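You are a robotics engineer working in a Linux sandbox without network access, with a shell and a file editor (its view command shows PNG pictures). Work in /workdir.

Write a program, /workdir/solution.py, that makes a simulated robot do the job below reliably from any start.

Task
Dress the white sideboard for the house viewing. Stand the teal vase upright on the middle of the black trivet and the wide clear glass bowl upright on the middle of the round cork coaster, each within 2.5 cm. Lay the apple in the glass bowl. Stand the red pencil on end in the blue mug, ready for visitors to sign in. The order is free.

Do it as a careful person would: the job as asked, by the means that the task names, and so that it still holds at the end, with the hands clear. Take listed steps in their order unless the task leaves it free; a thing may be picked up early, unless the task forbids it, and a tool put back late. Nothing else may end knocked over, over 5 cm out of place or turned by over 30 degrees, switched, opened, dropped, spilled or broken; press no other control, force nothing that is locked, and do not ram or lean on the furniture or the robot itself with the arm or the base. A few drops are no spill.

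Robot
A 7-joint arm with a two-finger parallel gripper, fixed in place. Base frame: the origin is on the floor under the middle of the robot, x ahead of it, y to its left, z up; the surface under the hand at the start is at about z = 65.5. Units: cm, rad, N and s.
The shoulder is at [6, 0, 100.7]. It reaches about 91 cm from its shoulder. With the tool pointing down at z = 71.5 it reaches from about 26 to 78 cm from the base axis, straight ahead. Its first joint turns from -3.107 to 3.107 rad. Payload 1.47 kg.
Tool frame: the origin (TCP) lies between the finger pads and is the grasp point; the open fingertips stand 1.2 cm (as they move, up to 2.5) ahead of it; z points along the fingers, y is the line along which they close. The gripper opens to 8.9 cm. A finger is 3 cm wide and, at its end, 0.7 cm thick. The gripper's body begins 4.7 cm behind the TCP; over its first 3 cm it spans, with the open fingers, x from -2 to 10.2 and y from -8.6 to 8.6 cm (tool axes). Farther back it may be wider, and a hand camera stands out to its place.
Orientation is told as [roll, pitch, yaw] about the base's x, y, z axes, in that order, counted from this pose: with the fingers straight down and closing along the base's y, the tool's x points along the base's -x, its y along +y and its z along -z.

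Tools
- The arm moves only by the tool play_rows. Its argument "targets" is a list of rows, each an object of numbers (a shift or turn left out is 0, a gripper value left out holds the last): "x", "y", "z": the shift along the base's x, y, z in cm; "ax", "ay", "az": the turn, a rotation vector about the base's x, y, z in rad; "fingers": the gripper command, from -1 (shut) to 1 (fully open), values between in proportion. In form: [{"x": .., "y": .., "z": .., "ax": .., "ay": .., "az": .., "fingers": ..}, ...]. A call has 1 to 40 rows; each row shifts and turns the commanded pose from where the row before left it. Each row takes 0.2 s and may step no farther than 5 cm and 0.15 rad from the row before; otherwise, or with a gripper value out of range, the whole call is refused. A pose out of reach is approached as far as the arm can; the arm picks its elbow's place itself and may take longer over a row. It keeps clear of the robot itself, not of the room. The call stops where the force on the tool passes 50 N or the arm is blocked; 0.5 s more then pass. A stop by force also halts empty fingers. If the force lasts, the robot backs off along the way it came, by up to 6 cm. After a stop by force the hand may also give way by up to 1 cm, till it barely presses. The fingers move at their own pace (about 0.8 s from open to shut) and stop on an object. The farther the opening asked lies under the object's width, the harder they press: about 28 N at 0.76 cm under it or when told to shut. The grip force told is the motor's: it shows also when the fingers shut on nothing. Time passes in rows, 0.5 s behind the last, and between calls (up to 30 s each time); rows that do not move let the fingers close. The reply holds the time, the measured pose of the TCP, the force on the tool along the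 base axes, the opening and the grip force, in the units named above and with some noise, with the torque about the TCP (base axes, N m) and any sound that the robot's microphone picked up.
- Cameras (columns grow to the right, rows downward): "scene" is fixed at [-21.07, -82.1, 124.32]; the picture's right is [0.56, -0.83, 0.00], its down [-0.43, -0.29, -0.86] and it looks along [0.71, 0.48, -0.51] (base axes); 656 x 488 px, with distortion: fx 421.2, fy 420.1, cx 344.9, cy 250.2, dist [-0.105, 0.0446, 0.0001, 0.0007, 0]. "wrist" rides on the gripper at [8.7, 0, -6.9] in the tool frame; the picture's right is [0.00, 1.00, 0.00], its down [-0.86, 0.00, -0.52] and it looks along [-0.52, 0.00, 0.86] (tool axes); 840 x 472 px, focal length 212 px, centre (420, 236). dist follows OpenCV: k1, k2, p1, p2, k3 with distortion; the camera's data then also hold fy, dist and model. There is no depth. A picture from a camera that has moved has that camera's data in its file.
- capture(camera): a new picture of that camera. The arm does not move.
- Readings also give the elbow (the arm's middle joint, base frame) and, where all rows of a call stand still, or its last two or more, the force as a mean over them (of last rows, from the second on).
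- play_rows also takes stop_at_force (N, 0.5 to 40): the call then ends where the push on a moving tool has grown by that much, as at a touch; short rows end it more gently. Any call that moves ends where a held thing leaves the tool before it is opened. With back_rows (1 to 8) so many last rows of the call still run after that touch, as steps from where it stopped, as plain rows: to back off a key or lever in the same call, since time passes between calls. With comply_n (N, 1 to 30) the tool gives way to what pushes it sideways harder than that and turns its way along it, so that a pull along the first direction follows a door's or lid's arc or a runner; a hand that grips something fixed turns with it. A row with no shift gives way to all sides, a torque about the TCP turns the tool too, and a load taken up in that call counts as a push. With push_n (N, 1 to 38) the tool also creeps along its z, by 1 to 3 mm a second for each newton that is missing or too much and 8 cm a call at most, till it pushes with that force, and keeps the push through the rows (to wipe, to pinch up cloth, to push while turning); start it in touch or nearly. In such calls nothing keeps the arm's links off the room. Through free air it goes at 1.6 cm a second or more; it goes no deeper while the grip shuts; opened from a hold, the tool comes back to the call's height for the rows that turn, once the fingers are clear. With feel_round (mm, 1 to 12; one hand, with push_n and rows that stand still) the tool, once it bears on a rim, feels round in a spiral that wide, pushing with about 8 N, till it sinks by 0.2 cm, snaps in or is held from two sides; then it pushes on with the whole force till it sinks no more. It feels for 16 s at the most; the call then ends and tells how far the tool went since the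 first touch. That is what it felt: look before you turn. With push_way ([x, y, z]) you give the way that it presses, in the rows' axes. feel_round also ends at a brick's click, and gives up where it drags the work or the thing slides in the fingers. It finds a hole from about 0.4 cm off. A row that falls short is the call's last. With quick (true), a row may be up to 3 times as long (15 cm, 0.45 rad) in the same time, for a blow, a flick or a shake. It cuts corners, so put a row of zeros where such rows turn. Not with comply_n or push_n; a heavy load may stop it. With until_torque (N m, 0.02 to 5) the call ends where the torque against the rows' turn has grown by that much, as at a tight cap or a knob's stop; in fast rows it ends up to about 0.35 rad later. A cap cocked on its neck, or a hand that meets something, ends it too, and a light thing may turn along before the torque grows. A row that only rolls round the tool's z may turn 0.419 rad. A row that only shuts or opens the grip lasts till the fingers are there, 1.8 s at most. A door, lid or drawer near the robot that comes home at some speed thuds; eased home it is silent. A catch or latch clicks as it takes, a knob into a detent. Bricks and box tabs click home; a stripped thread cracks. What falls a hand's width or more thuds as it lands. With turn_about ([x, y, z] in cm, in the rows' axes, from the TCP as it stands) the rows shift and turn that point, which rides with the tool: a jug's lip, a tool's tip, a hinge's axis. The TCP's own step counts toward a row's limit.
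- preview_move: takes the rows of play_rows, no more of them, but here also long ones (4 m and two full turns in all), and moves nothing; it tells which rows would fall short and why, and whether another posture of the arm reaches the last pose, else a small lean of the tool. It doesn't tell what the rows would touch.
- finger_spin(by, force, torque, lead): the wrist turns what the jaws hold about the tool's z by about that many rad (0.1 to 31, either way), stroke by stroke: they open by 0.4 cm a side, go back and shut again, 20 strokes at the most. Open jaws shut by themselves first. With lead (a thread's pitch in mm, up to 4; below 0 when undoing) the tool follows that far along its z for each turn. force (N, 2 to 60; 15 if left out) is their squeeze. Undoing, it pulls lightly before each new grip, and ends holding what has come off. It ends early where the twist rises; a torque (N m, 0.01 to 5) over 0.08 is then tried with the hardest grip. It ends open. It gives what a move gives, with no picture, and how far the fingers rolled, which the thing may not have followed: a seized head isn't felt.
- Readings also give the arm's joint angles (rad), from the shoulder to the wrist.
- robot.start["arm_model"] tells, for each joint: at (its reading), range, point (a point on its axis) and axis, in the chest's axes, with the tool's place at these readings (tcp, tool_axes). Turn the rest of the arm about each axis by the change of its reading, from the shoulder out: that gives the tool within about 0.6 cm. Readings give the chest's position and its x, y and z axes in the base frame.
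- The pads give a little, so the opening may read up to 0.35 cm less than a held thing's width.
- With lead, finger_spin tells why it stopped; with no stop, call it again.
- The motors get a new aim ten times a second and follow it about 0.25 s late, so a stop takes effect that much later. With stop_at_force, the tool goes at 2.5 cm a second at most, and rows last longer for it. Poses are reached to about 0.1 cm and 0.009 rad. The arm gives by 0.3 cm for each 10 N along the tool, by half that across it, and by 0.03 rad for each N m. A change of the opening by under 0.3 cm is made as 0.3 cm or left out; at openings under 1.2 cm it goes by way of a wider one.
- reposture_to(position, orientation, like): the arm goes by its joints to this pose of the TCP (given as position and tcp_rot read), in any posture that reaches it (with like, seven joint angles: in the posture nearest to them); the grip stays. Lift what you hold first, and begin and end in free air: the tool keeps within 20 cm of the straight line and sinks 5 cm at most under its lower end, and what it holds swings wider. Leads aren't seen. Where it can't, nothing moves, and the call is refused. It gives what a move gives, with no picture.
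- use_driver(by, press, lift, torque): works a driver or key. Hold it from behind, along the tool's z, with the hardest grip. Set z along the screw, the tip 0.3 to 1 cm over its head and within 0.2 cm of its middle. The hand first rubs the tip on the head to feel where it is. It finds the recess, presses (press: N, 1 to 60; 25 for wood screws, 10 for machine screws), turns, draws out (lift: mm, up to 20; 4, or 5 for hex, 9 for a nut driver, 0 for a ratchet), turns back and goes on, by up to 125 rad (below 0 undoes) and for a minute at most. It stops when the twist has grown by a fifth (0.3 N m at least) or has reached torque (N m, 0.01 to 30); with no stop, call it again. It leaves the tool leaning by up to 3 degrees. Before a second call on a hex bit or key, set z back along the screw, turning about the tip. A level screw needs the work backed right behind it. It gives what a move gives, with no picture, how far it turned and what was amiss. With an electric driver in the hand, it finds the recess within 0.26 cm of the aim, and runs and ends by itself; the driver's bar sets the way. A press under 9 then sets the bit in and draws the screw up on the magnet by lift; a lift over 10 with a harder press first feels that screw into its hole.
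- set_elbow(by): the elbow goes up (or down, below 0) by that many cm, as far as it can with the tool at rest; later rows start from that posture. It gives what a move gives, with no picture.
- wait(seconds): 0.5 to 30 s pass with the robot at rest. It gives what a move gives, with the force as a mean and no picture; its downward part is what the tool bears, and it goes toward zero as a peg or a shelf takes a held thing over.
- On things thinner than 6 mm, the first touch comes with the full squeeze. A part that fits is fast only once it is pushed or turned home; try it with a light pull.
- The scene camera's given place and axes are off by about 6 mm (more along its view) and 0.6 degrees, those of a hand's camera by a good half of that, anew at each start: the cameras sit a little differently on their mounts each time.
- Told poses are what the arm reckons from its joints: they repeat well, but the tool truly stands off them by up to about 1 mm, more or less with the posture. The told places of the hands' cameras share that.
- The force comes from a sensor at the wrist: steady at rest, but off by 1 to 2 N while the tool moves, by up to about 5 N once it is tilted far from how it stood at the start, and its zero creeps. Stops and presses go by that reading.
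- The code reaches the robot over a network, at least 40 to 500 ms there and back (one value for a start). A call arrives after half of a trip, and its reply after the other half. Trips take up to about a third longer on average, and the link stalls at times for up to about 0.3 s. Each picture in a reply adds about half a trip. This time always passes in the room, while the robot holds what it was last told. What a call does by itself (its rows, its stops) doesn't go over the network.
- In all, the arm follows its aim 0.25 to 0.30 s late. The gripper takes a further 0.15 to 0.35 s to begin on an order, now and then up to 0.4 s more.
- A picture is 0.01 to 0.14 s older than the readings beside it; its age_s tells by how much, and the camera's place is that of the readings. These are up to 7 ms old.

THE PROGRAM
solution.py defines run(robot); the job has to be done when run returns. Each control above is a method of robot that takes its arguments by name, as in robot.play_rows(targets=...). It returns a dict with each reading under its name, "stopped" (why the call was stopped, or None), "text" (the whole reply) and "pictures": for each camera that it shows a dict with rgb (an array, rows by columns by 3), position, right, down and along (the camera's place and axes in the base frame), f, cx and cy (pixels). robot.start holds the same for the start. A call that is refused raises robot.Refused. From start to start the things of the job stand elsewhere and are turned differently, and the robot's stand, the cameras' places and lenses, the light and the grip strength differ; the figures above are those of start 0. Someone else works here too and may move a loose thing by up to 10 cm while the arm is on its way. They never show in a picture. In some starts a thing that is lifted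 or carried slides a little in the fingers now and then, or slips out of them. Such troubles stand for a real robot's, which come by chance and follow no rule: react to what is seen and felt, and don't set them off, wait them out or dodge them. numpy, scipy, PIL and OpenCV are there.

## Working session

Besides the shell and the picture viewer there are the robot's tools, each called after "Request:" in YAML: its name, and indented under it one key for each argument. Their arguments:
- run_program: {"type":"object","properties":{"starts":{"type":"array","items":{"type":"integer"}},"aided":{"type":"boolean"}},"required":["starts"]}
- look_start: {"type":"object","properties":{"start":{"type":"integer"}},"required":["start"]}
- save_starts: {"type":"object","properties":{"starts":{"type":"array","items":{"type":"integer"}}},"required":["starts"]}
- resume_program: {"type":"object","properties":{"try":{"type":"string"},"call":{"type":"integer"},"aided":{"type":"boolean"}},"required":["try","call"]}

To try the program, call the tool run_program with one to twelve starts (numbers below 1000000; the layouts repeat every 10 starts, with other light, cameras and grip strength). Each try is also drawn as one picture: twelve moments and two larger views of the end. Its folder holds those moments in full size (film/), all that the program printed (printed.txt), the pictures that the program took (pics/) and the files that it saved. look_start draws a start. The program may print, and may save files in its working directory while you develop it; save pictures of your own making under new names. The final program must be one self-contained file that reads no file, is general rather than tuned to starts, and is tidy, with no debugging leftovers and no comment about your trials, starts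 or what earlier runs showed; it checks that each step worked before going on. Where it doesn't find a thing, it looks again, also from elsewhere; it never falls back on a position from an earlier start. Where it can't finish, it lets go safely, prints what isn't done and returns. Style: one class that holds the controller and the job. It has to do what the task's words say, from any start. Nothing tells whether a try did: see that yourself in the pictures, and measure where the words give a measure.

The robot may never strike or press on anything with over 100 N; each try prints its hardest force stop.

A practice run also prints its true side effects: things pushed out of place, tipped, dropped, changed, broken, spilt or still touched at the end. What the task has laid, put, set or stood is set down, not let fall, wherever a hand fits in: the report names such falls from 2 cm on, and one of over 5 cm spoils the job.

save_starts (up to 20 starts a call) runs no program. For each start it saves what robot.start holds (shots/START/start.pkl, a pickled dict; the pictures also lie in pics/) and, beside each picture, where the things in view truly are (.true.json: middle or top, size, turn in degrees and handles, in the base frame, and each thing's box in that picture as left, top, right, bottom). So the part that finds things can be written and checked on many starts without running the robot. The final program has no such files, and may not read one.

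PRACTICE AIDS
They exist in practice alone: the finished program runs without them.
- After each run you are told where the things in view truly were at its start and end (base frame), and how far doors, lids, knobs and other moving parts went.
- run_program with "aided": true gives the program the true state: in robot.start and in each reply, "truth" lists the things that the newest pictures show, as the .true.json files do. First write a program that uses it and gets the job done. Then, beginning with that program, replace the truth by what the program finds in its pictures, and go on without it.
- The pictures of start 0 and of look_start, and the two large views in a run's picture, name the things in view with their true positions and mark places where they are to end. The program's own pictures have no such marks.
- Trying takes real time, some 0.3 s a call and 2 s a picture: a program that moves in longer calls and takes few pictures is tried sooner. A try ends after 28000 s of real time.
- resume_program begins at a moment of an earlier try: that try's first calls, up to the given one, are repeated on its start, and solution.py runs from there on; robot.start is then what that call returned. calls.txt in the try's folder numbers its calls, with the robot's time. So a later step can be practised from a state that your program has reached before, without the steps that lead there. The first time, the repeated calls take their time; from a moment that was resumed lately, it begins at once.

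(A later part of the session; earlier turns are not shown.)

Request:
run_program:
  starts: [15,17,12]
  aided: true

```text
start 15: the program ran to its end; ended at 315 s after 142 calls; force stops 0; side effects: none; picture: runs/008_start15/film.png
truly, at the start (base frame, cm): teal vase middle [73.3, 27.3, 76.0], turned -133.0 degrees; trivet top [44.9, 16.8, 67.3], turned -7.0 degrees; glass candle bowl middle [9.4, 81.1, 69.5], turned 65.0 degrees; coaster top [14.0, 62.5, 66.1], turned -75.0 degrees; apple middle [5.3, 49.1, 68.8], turned -163.0 degrees; pencil middle [14.5, 47.7, 65.9], turned -136.0 degrees; mug middle [40.0, 56.8, 70.2], turned 67.0 degrees
truly, at the end (base frame, cm): teal vase middle [44.9, 16.7, 77.8], turned -135.0 degrees; trivet top [44.9, 16.8, 67.3], turned -7.0 degrees; glass candle bowl middle [14.1, 62.6, 70.1], turned 61.0 degrees; coaster top [14.0, 62.5, 66.1], turned -75.0 degrees; apple middle [14.1, 62.7, 69.8], turned -156.0 degrees; pencil middle [38.0, 56.6, 73.4], turned 135.0 degrees; mug middle [40.0, 56.8, 70.2], turned 67.0 degrees; coaster middle [14.0, 62.5, 65.8], turned -75.0 degrees; lid middle [30.5, 45.8, 77.9], turned -135.0 degrees
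truly, parts that move: sliding sideboard door slides from 0 (shut) to 390 (open) mm: 0 at the start, 0 to 0 on the way, 0 at the end; white sideboard upper dining drawer slides from 0 (shut) to 320 (open) mm: 0 at the start, 0 to 0 on the way, 0 at the end
..............................................................................................................................................................................................................................................................................................................................................................................................................................................................................................................................................................................................................................................................................................................................................................................................................................................................................................................................................................................................................................................................................................................................................................................................................................................................................................................................................................................................................................................................................................................................................................................................................................................................................................................................................................................................................................................................................................................................................................................................................................................................................................................................................................................................................................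.....................................................................................................................................................................................................................................................................................................................................................................

start 17: the program ran to its end; ended at 250 s after 122 calls; force stops 0; side effects: none; picture: runs/008_start17/film.png
truly, at the start (base frame, cm): teal vase middle [72.4, -26.8, 76.0], turned 100.0 degrees; trivet top [37.2, -24.2, 67.3], turned 15.0 degrees; glass candle bowl middle [49.3, 23.1, 69.5], turned 121.0 degrees; coaster top [70.6, 35.9, 66.1], turned 36.0 degrees; apple middle [41.2, 45.4, 68.8], turned -172.0 degrees; pencil middle [38.8, 23.7, 65.9], turned 90.0 degrees; mug middle [64.9, 8.0, 70.2], turned 167.0 degrees; lid middle [47.4, 6.0, 77.9], turned 180.0 degrees; candle tin middle [47.4, 6.0, 71.9], turned 180.0 degrees
truly, at the end (base frame, cm): teal vase middle [37.3, -24.4, 77.8], turned 100.0 degrees; trivet top [37.2, -24.2, 67.3], turned 15.0 degrees; glass candle bowl middle [70.7, 36.9, 70.1], turned 132.0 degrees; coaster top [70.6, 35.9, 66.1], turned 36.0 degrees; apple middle [70.7, 37.0, 69.8], turned -180.0 degrees; pencil middle [66.6, 9.5, 73.3], turned 88.0 degrees; mug middle [64.9, 8.0, 70.2], turned 167.0 degrees; coaster middle [70.6, 35.9, 65.8], turned 36.0 degrees
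truly, parts that move: white sideboard upper dining drawer slides from 0 (shut) to 320 (open) mm: 0 at the start, 0 to 0 on the way, 0 at the end; sliding sideboard door slides from 0 (shut) to 390 (open) mm: 0 at the start, 0 to 0 on the way, 0 at the end; white sideboard upper lounge drawer slides from 0 (shut) to 320 (open) mm: 0 at the start, 0 to 0 on the way, 0 at the end
..................................................................................................................................................................................................................................................................................................................................................................................................................................................................................................................................................................................................................................................................................................................................................................................................................................................................................................................................................................................................................................................................................................................................................................................................................................................................................................................................................................................................................................................................................................................................................................................................................................................................................................................................................................................................................................................................................................................................................................................................................................................................................................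.................................................................................................................................................................................................................................................................................................................................................................................................................................................................................................

start 12: the program ran to its end; ended at 286 s after 122 calls; force stops 0; side effects: none; picture: runs/008_start12/film.png
truly, at the start (base frame, cm): teal vase middle [66.8, -30.4, 76.0], turned -156.0 degrees; trivet top [46.8, -28.5, 67.3], turned 82.0 degrees; glass candle bowl middle [32.2, 42.8, 69.5], turned 75.0 degrees; coaster top [62.3, 35.3, 66.1], turned -20.0 degrees; apple middle [39.5, 28.5, 68.8], turned 18.0 degrees; pencil middle [42.2, 16.1, 65.9], turned -144.0 degrees; mug middle [62.9, -12.4, 70.2], turned -96.0 degrees; lid middle [49.0, -4.6, 77.9], turned 180.0 degrees; candle tin middle [49.0, -4.6, 71.9], turned 180.0 degrees; coaster middle [62.3, 35.3, 65.8], turned -20.0 degrees
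truly, at the end (base frame, cm): teal vase middle [46.7, -28.6, 77.8], turned -150.0 degrees; trivet top [46.8, -28.5, 67.3], turned 82.0 degrees; glass candle bowl middle [62.3, 35.4, 70.1], turned 68.0 degrees; coaster top [62.3, 35.3, 66.1], turned -20.0 degrees; apple middle [62.3, 35.4, 69.7], turned 13.0 degrees; pencil middle [64.7, -9.8, 73.2], turned -149.0 degrees; mug middle [62.9, -12.4, 70.2], turned -96.0 degrees; coaster middle [62.3, 35.3, 65.8], turned -20.0 degrees; lid middle [49.0, -4.6, 77.9], turned 180.0 degrees
truly, parts that move: white sideboard upper dining drawer slides from 0 (shut) to 320 (open) mm: 0 at the start, 0 to 0 on the way, 0 at the end; sliding sideboard door slides from 0 (shut) to 390 (open) mm: 0 at the start, 0 to 0 on the way, 0 at the end; white sideboard upper lounge drawer slides from 0 (shut) to 320 (open) mm: 0 at the start, 0 to 0 on the way, 0 at the end
..................................................................................................................................................................................................................................................................................................................................................................................................................................................................................................................................................................................................................................................................................................................................................................................................................................................................................................................................................................................................................................................................................................................................................................................................................................................................................................................................................................................................................................................................................................................................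.................................................................................................................................................................................................................................................................................................................................................................................................................................................................................................................................................................................................................................................................................................................................................................................................................................................................................................................................................................................................................................................................
```

```bash
cd /workdir && ls runs | tail -4 && python3 events.py '008_*' && grep -vE '^\.\.\.|route|grip ' runs/008_start15/printed.txt | sed -E 's/ q \[.*//; s/ +/ /g' | cut -c1-165
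```

```text
007_start18
008_start12
008_start15
008_start17
runs/008_start12/log.pkl 33
 pic5 call20 bowl MOVED [ 0.  -7.3  0. ] tcp-dist 14
 pic21 call81 pencil slid [ 0.5 -0.  -0.2] tilt 75 z [77.4, 94.2] w 0.69
runs/008_start15/log.pkl 37
 pic19 call77 pencil MOVED [-1.2 -0.3  0. ] tcp-dist 40
 pic25 call99 vase slid [-0.4  0.   1.1] tilt 1 z [68.0, 89.1] w 4.22
 pic31 call123 pencil slid [ 0.6 -0.  -0.2] tilt 76 z [77.5, 94.3] w 0.67
runs/008_start17/log.pkl 33
 pic5 call21 bowl MOVED [-5.  -2.2  0. ] tcp-dist 9
 pic16 call58 apple slid [-0.2 -0.   0.6] tilt 16 z [68.6, 77.7] w 6.84
survey list -> None | call 13
 best_grasp bowl -> [14.23 80.7 73.5 1.53 -0.28 0.6 ] | call 14
 find bowl pic 4 True score 1.07 err 0.1 [ 9.47 81.1 69.42]
 feel [13.1 77.94 77.07 1.53 -0.28 0.6 ] 0.45 5 -> False | call 18 at [13.23 77.88 77.15 1.53 -0.27 0.6 ] w 3.97 F [ 0.8 -0.1 0.2]
 find bowl pic 5 True score 1.10 err 0.1 [ 9.47 81.18 69.42]
 feel [14.23 80.52 73.5 1.53 -0.28 0.6 ] 0.45 5 -> False | call 20 at [14.16 80.46 73.44 1.53 -0.28 0.6 ] w 3.97 F [0.5 0. 0.3]
 find bowl pic 6 True score 1.08 err 0.2 [ 9.55 81.26 69.42]
pick bowl -> True | call 23 at [14.2 80.56 76.5 1.53 -0.29 0.6 ] w 0.9 F [ 0.5 0.1 -2.8]
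 * pic 7 call 26 bowl [14.1, 62.7, 72.1] tilt 1 z [68.0, 76.2] in hand centre [-1.07 -5.62 2.24] expected [-1.08 -5.73 2.4 ]
 find coaster pic 7 True score 0.86 err 0.2 [14.03 62.66 65.8 ]
 aim [18.75 61.67 74.1 1.44 -0.28 0.6 ] -> [18.72 61.59 74.1 1.44 -0.28 0.6 ] | call 26
 feel [18.72 61.59 75.1 1.44 -0.28 0.6 ] 0.4 4 -> False | call 28 at [18.7 61.62 75.15 1.44 -0.28 0.6 ] w 0.9 F [ 0.4 -0.2 -2.4]
 * pic 8 call 29 bowl [14.1, 62.6, 71.2] tilt 1 z [67.1, 75.3] in hand centre [-1.1 -5.6 2.27] expected [-1.08 -5.73 2.4 ]
 find coaster pic 8 True score 0.86 err 0.1 [14.11 62.58 65.8 ]
 aim [18.72 61.59 74.1 1.44 -0.28 0.6 ] -> [18.8 61.5 74.1 1.44 -0.28 0.6 ] | call 29
 ! 30 play_rows 70.2 stopped in row 11: touch [] [18.76, 61.57, 74.07] [0.3, 0.0, -2.0] 0.9
 feel [18.72 61.59 72.1 1.44 -0.28 0.6 ] 0.12 3 -> True | call 30 at [18.76 61.57 74.07 1.44 -0.28 0.6 ] w 0.9 F [ 0.3 0. -2. ]
put bowl -> True | call 32 at [15.45 55.73 82.83 1.44 -0.28 0.6 ] w 3.04 F [0.3 0.1 0. ]
 * pic 9 call 33 bowl [14.2, 62.6, 70.1] tilt 0 z [66.1, 74.1] 
 find bowl pic 9 True score 1.06 err 0.1 [14.22 62.71 70.02]
check bowl -> True | call 33
 best_grasp apple -> [ 5.2 49.58 70.55 1.33 0. 0. ] | call 34
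 find apple pic 10 True score 0.99 err 0.1 [ 5.39 49.17 68.78]
 feel [ 5.39 49.17 75.05 1.32 0. 0. ] 0.45 5 -> False | call 37 at [ 5.49 49.14 75.1 1.33 0. -0. ] w 8.9 F [-0.2 0. -0.1]
 find apple pic 11 True score 0.98 err 0.2 [ 5.47 49.17 68.78]
 feel [ 5.47 49.17 70.55 1.32 0. 0. ] 0.45 5 -> False | call 39 at [ 5.49 49.19 70.58 1.32 0. -0. ] w 8.9 F [0.2 0.2 0. ]
 find apple pic 12 True score 0.90 err 0.2 [ 5.41 49.25 68.78]
pick apple -> True | call 42 at [ 5.48 49.11 73.54 1.32 0. -0. ] w 6.94 F [ 0.1 0. -2. ]
 * pic 13 call 47 apple [14.2, 62.7, 81.1] tilt 0 z [77.8, 84.4] in hand centre [-0.06 -0.06 1.88] expected [-0. 0. 1.77]
 find bowl pic 13 True score 1.00 err 0.1 [14.22 62.71 70.02]
 aim [14.22 62.71 73.85 1.44 0. -0. ] -> [14.22 62.71 73.85 1.44 0. -0. ] | call 47
 feel [14.22 62.71 75.65 1.44 0. -0. ] 0.4 4 -> False | call 49 at [14.15 62.72 75.66 1.44 -0. -0. ] w 6.94 F [-0.1 -0.2 -1.9]
 * pic 14 call 50 apple [14.1, 62.6, 73.8] tilt 0 z [70.5, 77.1] in hand centre [-0.13 -0.04 1.86] expected [-0. 0. 1.77]
 find bowl pic 14 True score 0.83 err 0.1 [14.2 62.66 70.02]
 aim [14.22 62.71 73.85 1.44 0. -0. ] -> [14.2 62.66 73.85 1.44 0. -0. ] | call 50
 ! 51 play_rows 110.7 stopped in row 8: touch [] [14.2, 62.75, 75.15] [0.0, 0.1, -1.6] 6.94
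 feel [14.22 62.71 71.85 1.44 0. -0. ] 0.12 3 -> True | call 51 at [14.2 62.75 75.15 1.44 -0. -0. ] w 6.94 F [ 0. 0.1 -1.6]
 feel [14.22 62.78 77.65 1.44 -0. 0. ] 0.3 3 -> False | call 54 at [14.15 62.71 77.65 1.44 0. 0. ] w 6.21 F [ 0.3 0. -0.4]
put apple -> True | call 55 at [14.18 62.72 88.63 1.44 0. 0. ] w 6.21 F [0.1 0.1 0.1]
 * pic 15 call 56 apple [14.1, 62.7, 69.8] tilt 1 z [66.4, 73.1] 
 find apple pic 15 True score 1.06 err 0.3 [14.28 62.93 69.83]
check apple -> True | call 56
 best_grasp pencil -> [11.17 44.76 68.42 3.91 0. -0.24] | call 57
 find pencil pic 16 True score 0.63 err 0.5 [14.63 48.16 65.9 ]
 feel [10.58 44.35 72.79 3.9 0. -0.24] 0.45 5 -> False | call 61 at [10.47 44.31 72.74 3.89 0. -0.25] w 3.49 F [ 0.2 -0.2 0.3]
 find pencil pic 17 True score 0.61 err 0.6 [14.77 48.24 65.9 ]
 feel [11.41 45.01 69.1 3.91 0. -0.24] 0.45 5 -> False | call 63 at [11.33 45.05 69.18 3.91 0. -0.24] w 3.49 F [ 0. -0.2 0.3]
 find pencil pic 18 True score 0.60 err 0.7 [14.85 48.3 65.9 ]
 ! 65 play_rows 141.2 stopped in row 14: touch [] [11.6, 45.18, 68.24] [0.2, -0.3, 0.4] 3.49
 feel [11.6 45.19 68.03 3.91 0. -0.24] 0.08 3 -> True | call 65 at [11.6 45.18 68.24 3.91 0. -0.24] w 3.49 F [ 0.2 -0.3 0.4]
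pick pencil -> True | call 68 at [11.61 45.12 71.33 3.9 -0. -0.24] w 0.67 F [ 0.2 -0.1 0.1]
 ! 69 play_rows 148.7 stopped in row 7: the held thing left the tool [] [11.58, 45.13, 80.86] [0.3, -0.5, 0.0] 0.0
 glide [11.61 45.12 87.33 3.9 -0. -0.24] -> False | call 69 at [11.58 45.13 80.86 3.9 -0. -0.24] w 0.0 F [ 0.3 -0.5 0. ]
put pencil -> False | call 69 at [11.58 45.13 80.86 3.9 -0. -0.24] w 0.0 F [ 0.3 -0.5 0. ]
put_back -> None | call 71
 * pic 19 call 77 pencil [13.3, 47.4, 65.9] tilt 18 z [65.4, 66.4] 
survey -> None | call 85
 best_grasp vase -> [73.1 27.37 85.51 -0.14 0. 0.3 ] | call 86
 find vase pic 22 True score 1.53 err 0.2 [73.13 27.36 76. ]
 feel [71.54 27.58 89.81 -0.14 0. 0.3 ] 0.45 5 -> False | call 90 at [71.49 27.63 89.84 -0.14 -0. 0.31] w 7.97 F [-0.1 0.1 0.1]
 find vase pic 23 True score 1.63 err 0.1 [73.21 27.36 76. ]
 feel [72.93 27.4 85.51 -0.14 0. 0.3 ] 0.45 5 -> False | call 92 at [72.97 27.42 85.62 -0.14 0. 0.3 ] w 7.97 F [0. 0.2 0.4]
 find vase pic 24 True score 1.38 err 0.1 [73.21 27.28 76. ]
pick vase -> True | call 95 at [72.98 27.43 88.57 -0.13 0. 0.3 ] w 4.22 F [-0.1 0.3 -4.2]
 * pic 25 call 99 vase [44.6, 17.1, 78.6] tilt 1 z [68.0, 89.1] in hand centre [-2.98 0.03 10.25] expected [-2.54 0. 9.17]
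 find trivet pic 25 True score 0.51 err 0.0 [44.87 16.81 66.4 ]
 aim [44.52 17.16 87.31 -0.11 -0. 0.3 ] -> [44.6 16.84 87.31 -0.12 -0. 0.3 ] | call 99
 ! 101 play_rows 220.7 stopped in row 3: touch [] [44.68, 16.85, 88.56] [0.0, 0.0, -2.4] 4.22
 feel [44.6 16.84 88.31 -0.12 -0. 0.3 ] 0.4 4 -> True | call 101 at [44.68 16.85 88.56 -0.12 0. 0.3 ] w 4.22 F [ 0. 0. -2.4]
 * pic 26 call 102 vase [44.9, 16.8, 77.8] tilt 0 z [67.3, 88.4] in hand centre [-3.01 0.07 10.33] expected [-2.54 0. 9.17]
 find trivet pic 26 True score 0.51 err 0.0 [44.87 16.83 66.4 ]
 aim [44.6 16.84 87.31 -0.12 -0. 0.3 ] -> [44.6 16.86 87.31 -0.12 -0. 0.3 ] | call 102
put vase -> True | call 104 at [41.38 17.2 99.06 -0.12 0. 0.31] w 7.01 F [0.1 0.1 0.3]
 find vase pic 27 True score 1.40 err 0.2 [44.69 16.72 77.8 ]
check vase -> True | call 105
 best_grasp pencil -> [ 9.97 44.58 68.42 3.86 0. -0.24] | call 106
 find pencil pic 28 True score 0.57 err 0.6 [12.83 47.08 65.9 ]
 feel [ 8.59 43.48 72.79 3.85 0. -0.24] 0.45 5 -> False | call 111 at [ 8.66 43.49 72.85 3.85 0. -0.25] w 3.52 F [0.1 0.3 0.4]
 find pencil pic 29 True score 0.62 err 0.6 [13.62 47.94 65.9 ]
 feel [10.08 44.91 69.1 3.85 0. -0.24] 0.45 5 -> False | call 113 at [10.06 44.85 69.11 3.84 0. -0.24] w 3.52 F [-0.1 0.1 0.3]
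 find pencil pic 30 True score 0.61 err 0.8 [13.62 48.08 65.9 ]
 ! 115 play_rows 253.5 stopped in row 15: touch [] [10.14, 45.14, 68.25] [0.0, 0.0, 0.2] 3.52
 feel [10.28 45.08 68.03 3.85 0. -0.24] 0.08 3 -> True | call 115 at [10.14 45.14 68.25 3.85 0. -0.24] w 3.52 F [0. 0. 0.2]
pick pencil -> True | call 118 at [10.19 45.16 71.39 3.85 0. -0.24] w 0.67 F [0.2 0.2 0.1]
 * pic 31 call 123 pencil [37.7, 57.0, 85.9] tilt 76 z [77.5, 94.3] in hand centre [-3.21 -0.04 3.34] expected [-3.77 0. 3.52]
 find mug pic 31 False score 0.10 err 0.0 
 aim [38.64 56.08 79.59 2.34 0. 1.06] -> [38.78 55.94 78.85 2.34 0. 1.04] | call 123
 feel [38.78 55.94 80.85 2.34 0. 1.04] 0.4 4 -> False | call 125 at [38.77 55.97 80.92 2.33 -0. 1.05] w 0.67 F [ 0.5 0.2 -1.5]
 * pic 32 call 126 pencil [37.9, 56.9, 76.5] tilt 75 z [68.1, 84.9] in hand centre [-3.18 -0.01 3.32] expected [-2.96 0. 3.39]
 find mug pic 32 False score 0.19 err 0.0 
 aim [38.78 55.94 78.85 2.34 0. 1.04] -> [38.8 55.92 78.59 2.34 0. 0.96] | call 126
 ! 127 play_rows 286.6 stopped in row 19: touch [] [38.77, 56.04, 78.94] [0.1, 0.4, -0.9] 0.64
 feel [38.78 55.94 76.85 2.34 0. 1.04] 0.12 3 -> True | call 127 at [38.77 56.04 78.94 2.34 -0.01 1.05] w 0.64 F [ 0.1 0.4 -0.9]
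put pencil -> True | call 129 at [45.43 49.12 84.52 2.34 -0. 1.04] w 3.01 F [ 0.3 0. -1.6]
 * pic 33 call 130 pencil [38.0, 56.6, 73.4] tilt 59 z [66.1, 80.7] 
 find pencil pic 33 True score 0.54 err 0.6 [37.65 57.04 73.66]
check pencil -> True | call 130
 find dish pic 36 False score 0.22 err 0.0 
 find pencil pic 36 True score 0.36 err 0.8 [37.84 57.41 73.84]
survey -> None | call 142
```

```bash
cd /workdir && ls && wc -l src/*.py dev.py && cat build.sh && cat src/10_head.py src/20_vision.py
```

```text
__pycache__
base.py
bench.py
build.sh
cal.pkl
dev.py
events.py
geo.py
kin.py
logs.py
pics
runs
shots
solution.py
src
start0
t_cal.py
t_cal2.py
t_col.py
t_held.py
t_plan.py
t_shape.py
t_survey.py
t_top.py
t_track.py
viz
  167 src/10_head.py
  117 src/20_vision.py
  216 src/30_class.py
  199 src/40_see.py
   97 src/50_plan.py
  190 src/60_job.py
   92 dev.py
 1078 total
#!/bin/bash
# usage: build.sh final | truth | dev
cd /workdir
cat src/*.py > solution.py
if [ "$1" != final ]; then
  echo "USE_TRUTH = $([ "$1" = truth ] && echo True || echo False)" >> solution.py
  echo 'TRACE = "pick put route glide feel grip best_grasp survey check put_back aim".split()' >> solution.py
  cat dev.py >> solution.py
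fi
python3 -m py_compile solution.py
"""Dress the sideboard: vase on the trivet, bowl on the coaster, apple in the bowl, pencil in the mug.

Lengths are in cm and angles in rad.  A tool pose is (x, y, z, heading, roll, pitch): the heading is
the bearing of the hand's camera side, the pitch leans the fingers toward that side and the roll leans
them to its left.  Every thing is a solid of revolution, placed by its foot and its axis.
"""
from functools import lru_cache
from itertools import product
from operator import itemgetter
from types import SimpleNamespace

import cv2
import numpy as np
from scipy.spatial.transform import Rotation

UP = np.array([0.0, 0.0, 1.0])
TOP_Z = 65.5
TOP_HALF = np.array([25.0, 60.0])
WALL_GAP = 1.0
PEDESTAL = np.array([[-14.0, -14.0, 0.0], [16.5, 21.5, 74.0]])
FULL_OPENING = 8.9
CAMERA_PLACE = np.array([8.7, 0.0, -6.9])
CAMERA_SIGHT = np.array([-0.52, 0.0, 0.855])
# The edges of a fully open fingertip that the camera sees in outline, end to end in the tool frame.
FINGER_LINES = np.array([[(1.56, 4.64, 1.02), (1.56, 5.07, 1.02)], [(1.56, 5.17, 0.8), (1.56, 5.17, -0.6)],
                         [(1.1, 4.44, 0.99), (-1.1, 4.44, 0.99)], [(-1.36, 4.44, 0.5), (-1.36, 4.44, -1.5)]])

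# Outlines as (radius, height), from the foot up.
OUTLINE = {name: np.array(points, float) for name, points in {
    "vase": [(3.4, 0), (4.4, 2.0), (5.35, 4.6), (5.45, 6.5), (5.3, 9.0), (4.95, 12.0), (4.65, 13.2), (2.05, 16.8),
             (2.1, 21.0)],
    "mug": [(3.65, 0), (3.7, 3.0), (3.9, 9.5)],
    "trivet": [(9.0, 1.0), (9.0, 1.8)],
    "coaster": [(5.0, 0), (5.0, 0.6)],
    "apple": [(2.1, 0), (3.15, 0.9), (3.6, 2.3), (3.65, 3.6), (3.5, 4.9), (3.05, 5.9), (2.2, 6.55)],
    "tin": [(5.8, 0), (6.2, 0.6), (6.25, 9.0), (5.3, 10.8), (5.3, 13.1)],
    "bowl": [(3.0, 0), (4.5, 1.2), (5.45, 2.7), (5.85, 4.5), (5.7, 6.0), (5.25, 7.85)],
    "dish": [(2.4, 0), (3.3, 1.4), (3.6, 2.9)],
    "pencil": [(0.4, 0), (0.4, 17.2)],
}.items()}
HEIGHT = {name: outline[-1, 1] for name, outline in OUTLINE.items()}
HOLLOW = ("vase", "mug", "bowl")
OPAQUE = ("vase", "mug", "tin", "apple")
MUG_HANDLE = 3.8
# For what others may stand on: how far from its middle they do, and how high over its foot.
SUPPORTS = {"trivet": (8.0, 1.8), "coaster": (4.5, 0.6), "bowl": (3.0, 0.45)}
# The radii of the sharp edges round each thing's top.
RIMS = {"vase": (2.15, 1.8), "mug": (3.9, 3.65), "trivet": (9.0,), "coaster": (5.0,), "tin": (5.25,),
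        "bowl": (5.3, 4.85), "dish": (3.6, 3.35)}
# Where the pencil is red, from its blunt end.
PAINT = np.array([(0.0, 0.9), (2.15, 15.9)])
# The evidence that it takes to believe in each thing, in the order in which they are sought.
PROOF = {"tin": 0.35, "vase": 0.4, "mug": 0.35, "apple": 0.2, "trivet": 0.22, "coaster": 0.22, "bowl": 0.33,
         "dish": 0.3, "pencil": 0.12}
# Sets of places to look down from, as (depth, length) from the middle of the top.
SWEEPS = ([(0, 36), (0, 0), (0, -36)], [(-12, 48), (-12, 16), (-12, -16), (-12, -48)], [(10, 24), (10, -24)])

# For each thing to move: where it goes, how far above that thing's foot it comes to rest, how much sooner it
# may touch, the opening to take it with, the openings that tell a good hold, and the opening to let it go with.
JOB = {
    "bowl": SimpleNamespace(goal="coaster", rest=0.6, slack=1.0, opening=4.0, held=(0.1, 1.8), release=3.0),
    "apple": SimpleNamespace(goal="bowl", rest=0.7, slack=1.8, opening=FULL_OPENING, held=(5.8, 8.0), release=8.5),
    "pencil": SimpleNamespace(goal="mug", rest=0.8, slack=2.0, opening=3.5, held=(0.3, 1.2), release=3.0),
    "vase": SimpleNamespace(goal="trivet", rest=1.8, slack=1.0, opening=8.0, held=(3.2, 5.0), release=7.0),
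}
TRIES = 6
HOVER = 11.0
CARRY = 3.0
PENCIL_LEAN = 0.27
APPLE_BITE = 0.4
BOWL_BITE = 2.8
BOWL_SLOPE = 0.28


def unit(vector):
    return vector / np.maximum(np.linalg.norm(vector, axis=-1, keepdims=True), 1e-9)


def wrap(angle):
    return (angle + np.pi) % (2 * np.pi) - np.pi


def level(bearing):
    """Level unit vectors with these bearings."""
    return np.stack([np.cos(bearing), np.sin(bearing), np.zeros_like(bearing)], axis=-1)


def tool_axes(poses):
    """The tool's x, y and z axes, as columns, at each pose."""
    angles = poses[..., 3:] * [1, 1, -1]
    return Rotation.from_euler("ZXY", angles).as_matrix() * [1, -1, -1]


def from_tool(poses, points):
    """Points of the tool frame in the base frame, for each pose."""
    return poses[..., None, :3] + points @ np.swapaxes(tool_axes(poses), -1, -2)


def moved(poses, back=0.0, up=0.0):
    """The poses drawn back along the fingers and raised."""
    result = poses.copy()
    result[..., :3] += up * UP - back * tool_axes(poses)[..., 2]
    return result


def frame_about(axis):
    """Rows of an orthonormal frame whose last is this axis, for each axis."""
    first = unit(np.cross(np.eye(3)[np.argmin(np.abs(axis), axis=-1)], axis))
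    return np.stack([first, np.cross(axis, first), axis], axis=-2)


def circle(count):
    """Level unit vectors, evenly spread."""
    return level(np.linspace(0, 2 * np.pi, count, endpoint=False))


@lru_cache(None)
def surface(name, spacing=1.5):
    """Points spread over a thing's surface, and their normals, in its own frame."""
    outline = OUTLINE[name] if name in HOLLOW else np.vstack([OUTLINE[name], (0, HEIGHT[name])])
    points, normals = [], []
    for low, high in zip(outline, outline[1:]):
        (out, rise), count = unit(high - low), int(np.linalg.norm(high - low) / spacing) + 1
        for radius, height in np.linspace(low, high, 2 * count + 1)[1::2]:
            ring = circle(int(2 * np.pi * radius / spacing) + 3)
            points.append(radius * ring + height * UP)
            normals.append(rise * ring - out * UP)
    return np.vstack(points), np.vstack(normals)


def middle_of(name, thing):
    return thing.foot + HEIGHT[name] / 2 * thing.axis


def rings(name, thing):
    """Points on a thing's outline, all round it."""
    outline = OUTLINE[name]
    heights = np.union1d(outline[:, 1], np.arange(outline[0, 1], HEIGHT[name], 1.5))
    radii = np.interp(heights, outline[:, 1], outline[:, 0])
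    local = radii[:, None, None] * circle(16) + heights[:, None, None] * UP
    return thing.foot + local @ frame_about(thing.axis)


def tip_reach(opening):
    """How far the fingertips stand ahead of the TCP."""
    return np.interp(opening, [0, 1.5, 4.0, 6.0, 7.5, 8.9], [2.5, 2.55, 2.45, 2.15, 1.8, 1.2])


def hand_boxes(opening):
    """The fingers and the rest of the hand, as boxes of (x, y, z) ranges in the tool frame."""
    tip, inner = tip_reach(opening), opening / 2
    elbow = np.interp(opening, [0, 4.0, 7.5, 8.9], [5.3, 7.1, 8.4, 8.7])
    fingers = [((-1.55, 1.55), (inner, inner + 0.7), (tip - 1.1, tip)),
               ((-1.55, 1.55), (inner, inner + 1.35), (tip - 4.3, tip - 1.1)),
               ((-1.5, 1.5), (inner - 0.3, inner + 2.2), (tip - 6.2, tip - 4.3))]
    links = [((-0.8, 0.8), (inner + 1.0, elbow), (tip - 9.0, tip - 6.0))]
    body = [((-2.8, 2.8), (-5.2, 5.2), (-10.0, -4.7)), ((-3.8, 3.8), (-5.0, 5.0), (-15.0, -10.0)),
            ((-6.0, -3.0), (-1.9, 1.9), (-12.0, -8.2)), ((7.3, 11.0), (-2.0, 2.0), (-10.2, -6.7))]
    fingers, links = (side + [(x, (-y[1], -y[0]), z) for x, y, z in side] for side in (fingers, links))
    return fingers, links + body


def box_points(boxes, spacing=2.6):
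    """A grid of points through each box."""
    return np.array([point for box in boxes for point in product(
        *(np.linspace(low, high, 2 + int((high - low) / spacing)) for low, high in box))])

def project(view, points):
    """Pixel places of points in a view; far outside it for those behind the camera."""
    local = (points - view.position) @ view.axes.T
    depth = local[..., 2:]
    return np.where(depth > 0.5, view.centre + view.focal * local[..., :2] / np.maximum(depth, 0.5), -1e4)


def sample(image, pixels):
    """The image's values at a two-dimensional array of pixel places; zero outside."""
    return cv2.remap(image, pixels.astype(np.float32), None, cv2.INTER_LINEAR)


def uncovered(view, solids, margin):
    """A mask of the pixels that stay clear of some convex solids, each given by its points."""
    covered = np.zeros(view.tone.shape[:2], np.uint8)
    for solid in solids:
        pixels = project(view, solid.reshape(-1, 3))
        pixels = pixels[pixels[:, 0] > -1e4].astype(np.int32)
        if len(pixels):
            cv2.fillConvexPoly(covered, cv2.convexHull(pixels), 1)
    return 1.0 - cv2.dilate(covered, np.ones((2 * margin + 1,) * 2, np.uint8)).astype(np.float32)


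def ramp(values, zero, one):
    return np.clip((values - zero) / (one - zero), 0, 1)


def likeness(name, tone):
    """How much each pixel has a thing's colour, from its log colour against white; None if it has none."""
    warm, cool = tone[..., 0] - tone[..., 1], tone[..., 2] - tone[..., 1]
    if name == "vase":
        return ramp(warm, -0.12, -0.28) * ramp(cool, 0.25, 0.12)
    if name == "mug":
        return ramp(cool, 0.15, 0.35)
    if name == "trivet":
        return ramp(tone[..., 1], -0.3, -0.7) * ramp(np.hypot(warm, cool), 0.22, 0.12)
    if name == "coaster":
        return ramp(warm, 0.08, 0.18) * ramp(cool, -0.15, -0.3) * ramp(warm - cool, 0.92, 0.78)
    if name == "apple":
        return ramp(warm - cool, 0.55, 0.8)
    if name == "dish":
        return ramp(warm - cool, 0.03, 0.1) * ramp(warm - cool, 0.45, 0.3) * ramp(tone[..., 1], -0.9, -0.6)
    if name == "pencil":
        return ramp(warm + cool, 0.08, 0.3)
    return None


def edge_field(tone):
    """At each pixel the doubled angle of the edge's normal, as a vector that nears 1 on any clear edge."""
    down, right = np.gradient(cv2.GaussianBlur(tone, (0, 0), 0.6), axis=(0, 1))
    power = (right ** 2 + down ** 2).sum(axis=2)
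    doubled = np.dstack([(right ** 2 - down ** 2).sum(axis=2), (2 * right * down).sum(axis=2)])
    return doubled / (power + 8 * np.median(power) + 2e-4)[..., None]


def edge_support(view, edges, points, tangents):
    """How clearly the picture has an edge at each point, running along its tangent."""
    pixels = project(view, points)
    x, y = np.moveaxis(unit(project(view, points + 0.05 * tangents) - pixels), -1, 0)
    field = sample(edges, pixels)
    return field[..., 0] * (y * y - x * x) - field[..., 1] * 2 * x * y


def line_evidence(sight, feet, axes):
    """How well the pencil's paint shows as a thin red line at each place."""
    view, along = sight.view, np.arange(-0.75, HEIGHT["pencil"] + 1, 0.5)
    painted = ((along > PAINT[:, :1]) & (along < PAINT[:, 1:])).any(axis=0)
    points = feet[:, None] + along[:, None] * axes[:, None]
    aside = unit(np.cross(points - view.position, axes[:, None]))
    beside = np.maximum(*(sample(sight.colour, project(view, points + side * aside)) for side in (-1.1, 1.1)))
    pixels = project(view, points)
    red = sample(sight.colour, pixels)
    votes = np.where(painted, red - 0.35, -0.5 * red) * (1 - beside) * sample(sight.clear, pixels)
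    return votes.sum(axis=1) / painted.sum()


def solid_evidence(name, sight, feet, axes):
    """How well a thing's colour, rim and, in a fine search, silhouette show at each place."""
    view, frames, total = sight.view, frame_about(axes), np.zeros(len(feet))

    def edge_votes(points, tangents):
        points = feet[:, None] + points @ frames
        votes = edge_support(view, sight.edges, points, tangents @ frames) - 0.15
        return np.sum(votes * sample(sight.clear, project(view, points)), axis=1) / max(len(tangents), 24)

    if sight.colour is not None:
        points, normals = surface(name, 1.0 if sight.fine else 3.0)
        points = feet[:, None] + points @ frames
        facing = ramp(np.sum(unit(view.position - points) * (normals @ frames), axis=-1), 0, 0.2)
        pixels = project(view, points)
        votes = (sample(sight.colour, pixels) - 0.45) * sample(sight.clear, pixels) * facing
        total += votes.sum(axis=1) / np.maximum(facing.sum(axis=1), len(normals) / 4)
    if name in RIMS:
        around = circle(72 if sight.fine else 24)
        total += edge_votes(np.vstack([radius * around + HEIGHT[name] * UP for radius in RIMS[name]]),
                            np.tile(np.cross(UP, around), (len(RIMS[name]), 1)))
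    if sight.fine and HEIGHT[name] > 2:
        points, normals = surface(name, 0.6)
        rays = unit(frames[len(feet) // 2] @ (view.position - feet[len(feet) // 2]) - points)
        grazed = np.abs(np.sum(rays * normals, axis=1)) < 0.1
        if grazed.any():
            total += edge_votes(points[grazed], np.cross(rays, normals)[grazed])
    return total


def weigh(name, sights, feet, axes, step):
    """The sights' mean evidence for a thing at places this far apart: under 0 against, near 0 if it is hidden."""
    total = np.zeros(len(feet))
    for sight in sights:
        distance = np.linalg.norm(feet + HEIGHT[name] * axes - sight.view.position, axis=1).min()
        blur = max(0.35 * step * sight.view.focal / max(distance, 8), 0.5)
        sight.edges, sight.fine = cv2.GaussianBlur(sight.view.edges, (0, 0), blur), step < 0.4
        for part in np.array_split(np.arange(len(feet)), len(feet) // 2000 + 1):
            total[part] += (line_evidence(sight, feet[part], axes[part]) if name == "pencil"
                            else solid_evidence(name, sight, feet[part], axes[part]))
    return total / len(sights)
```

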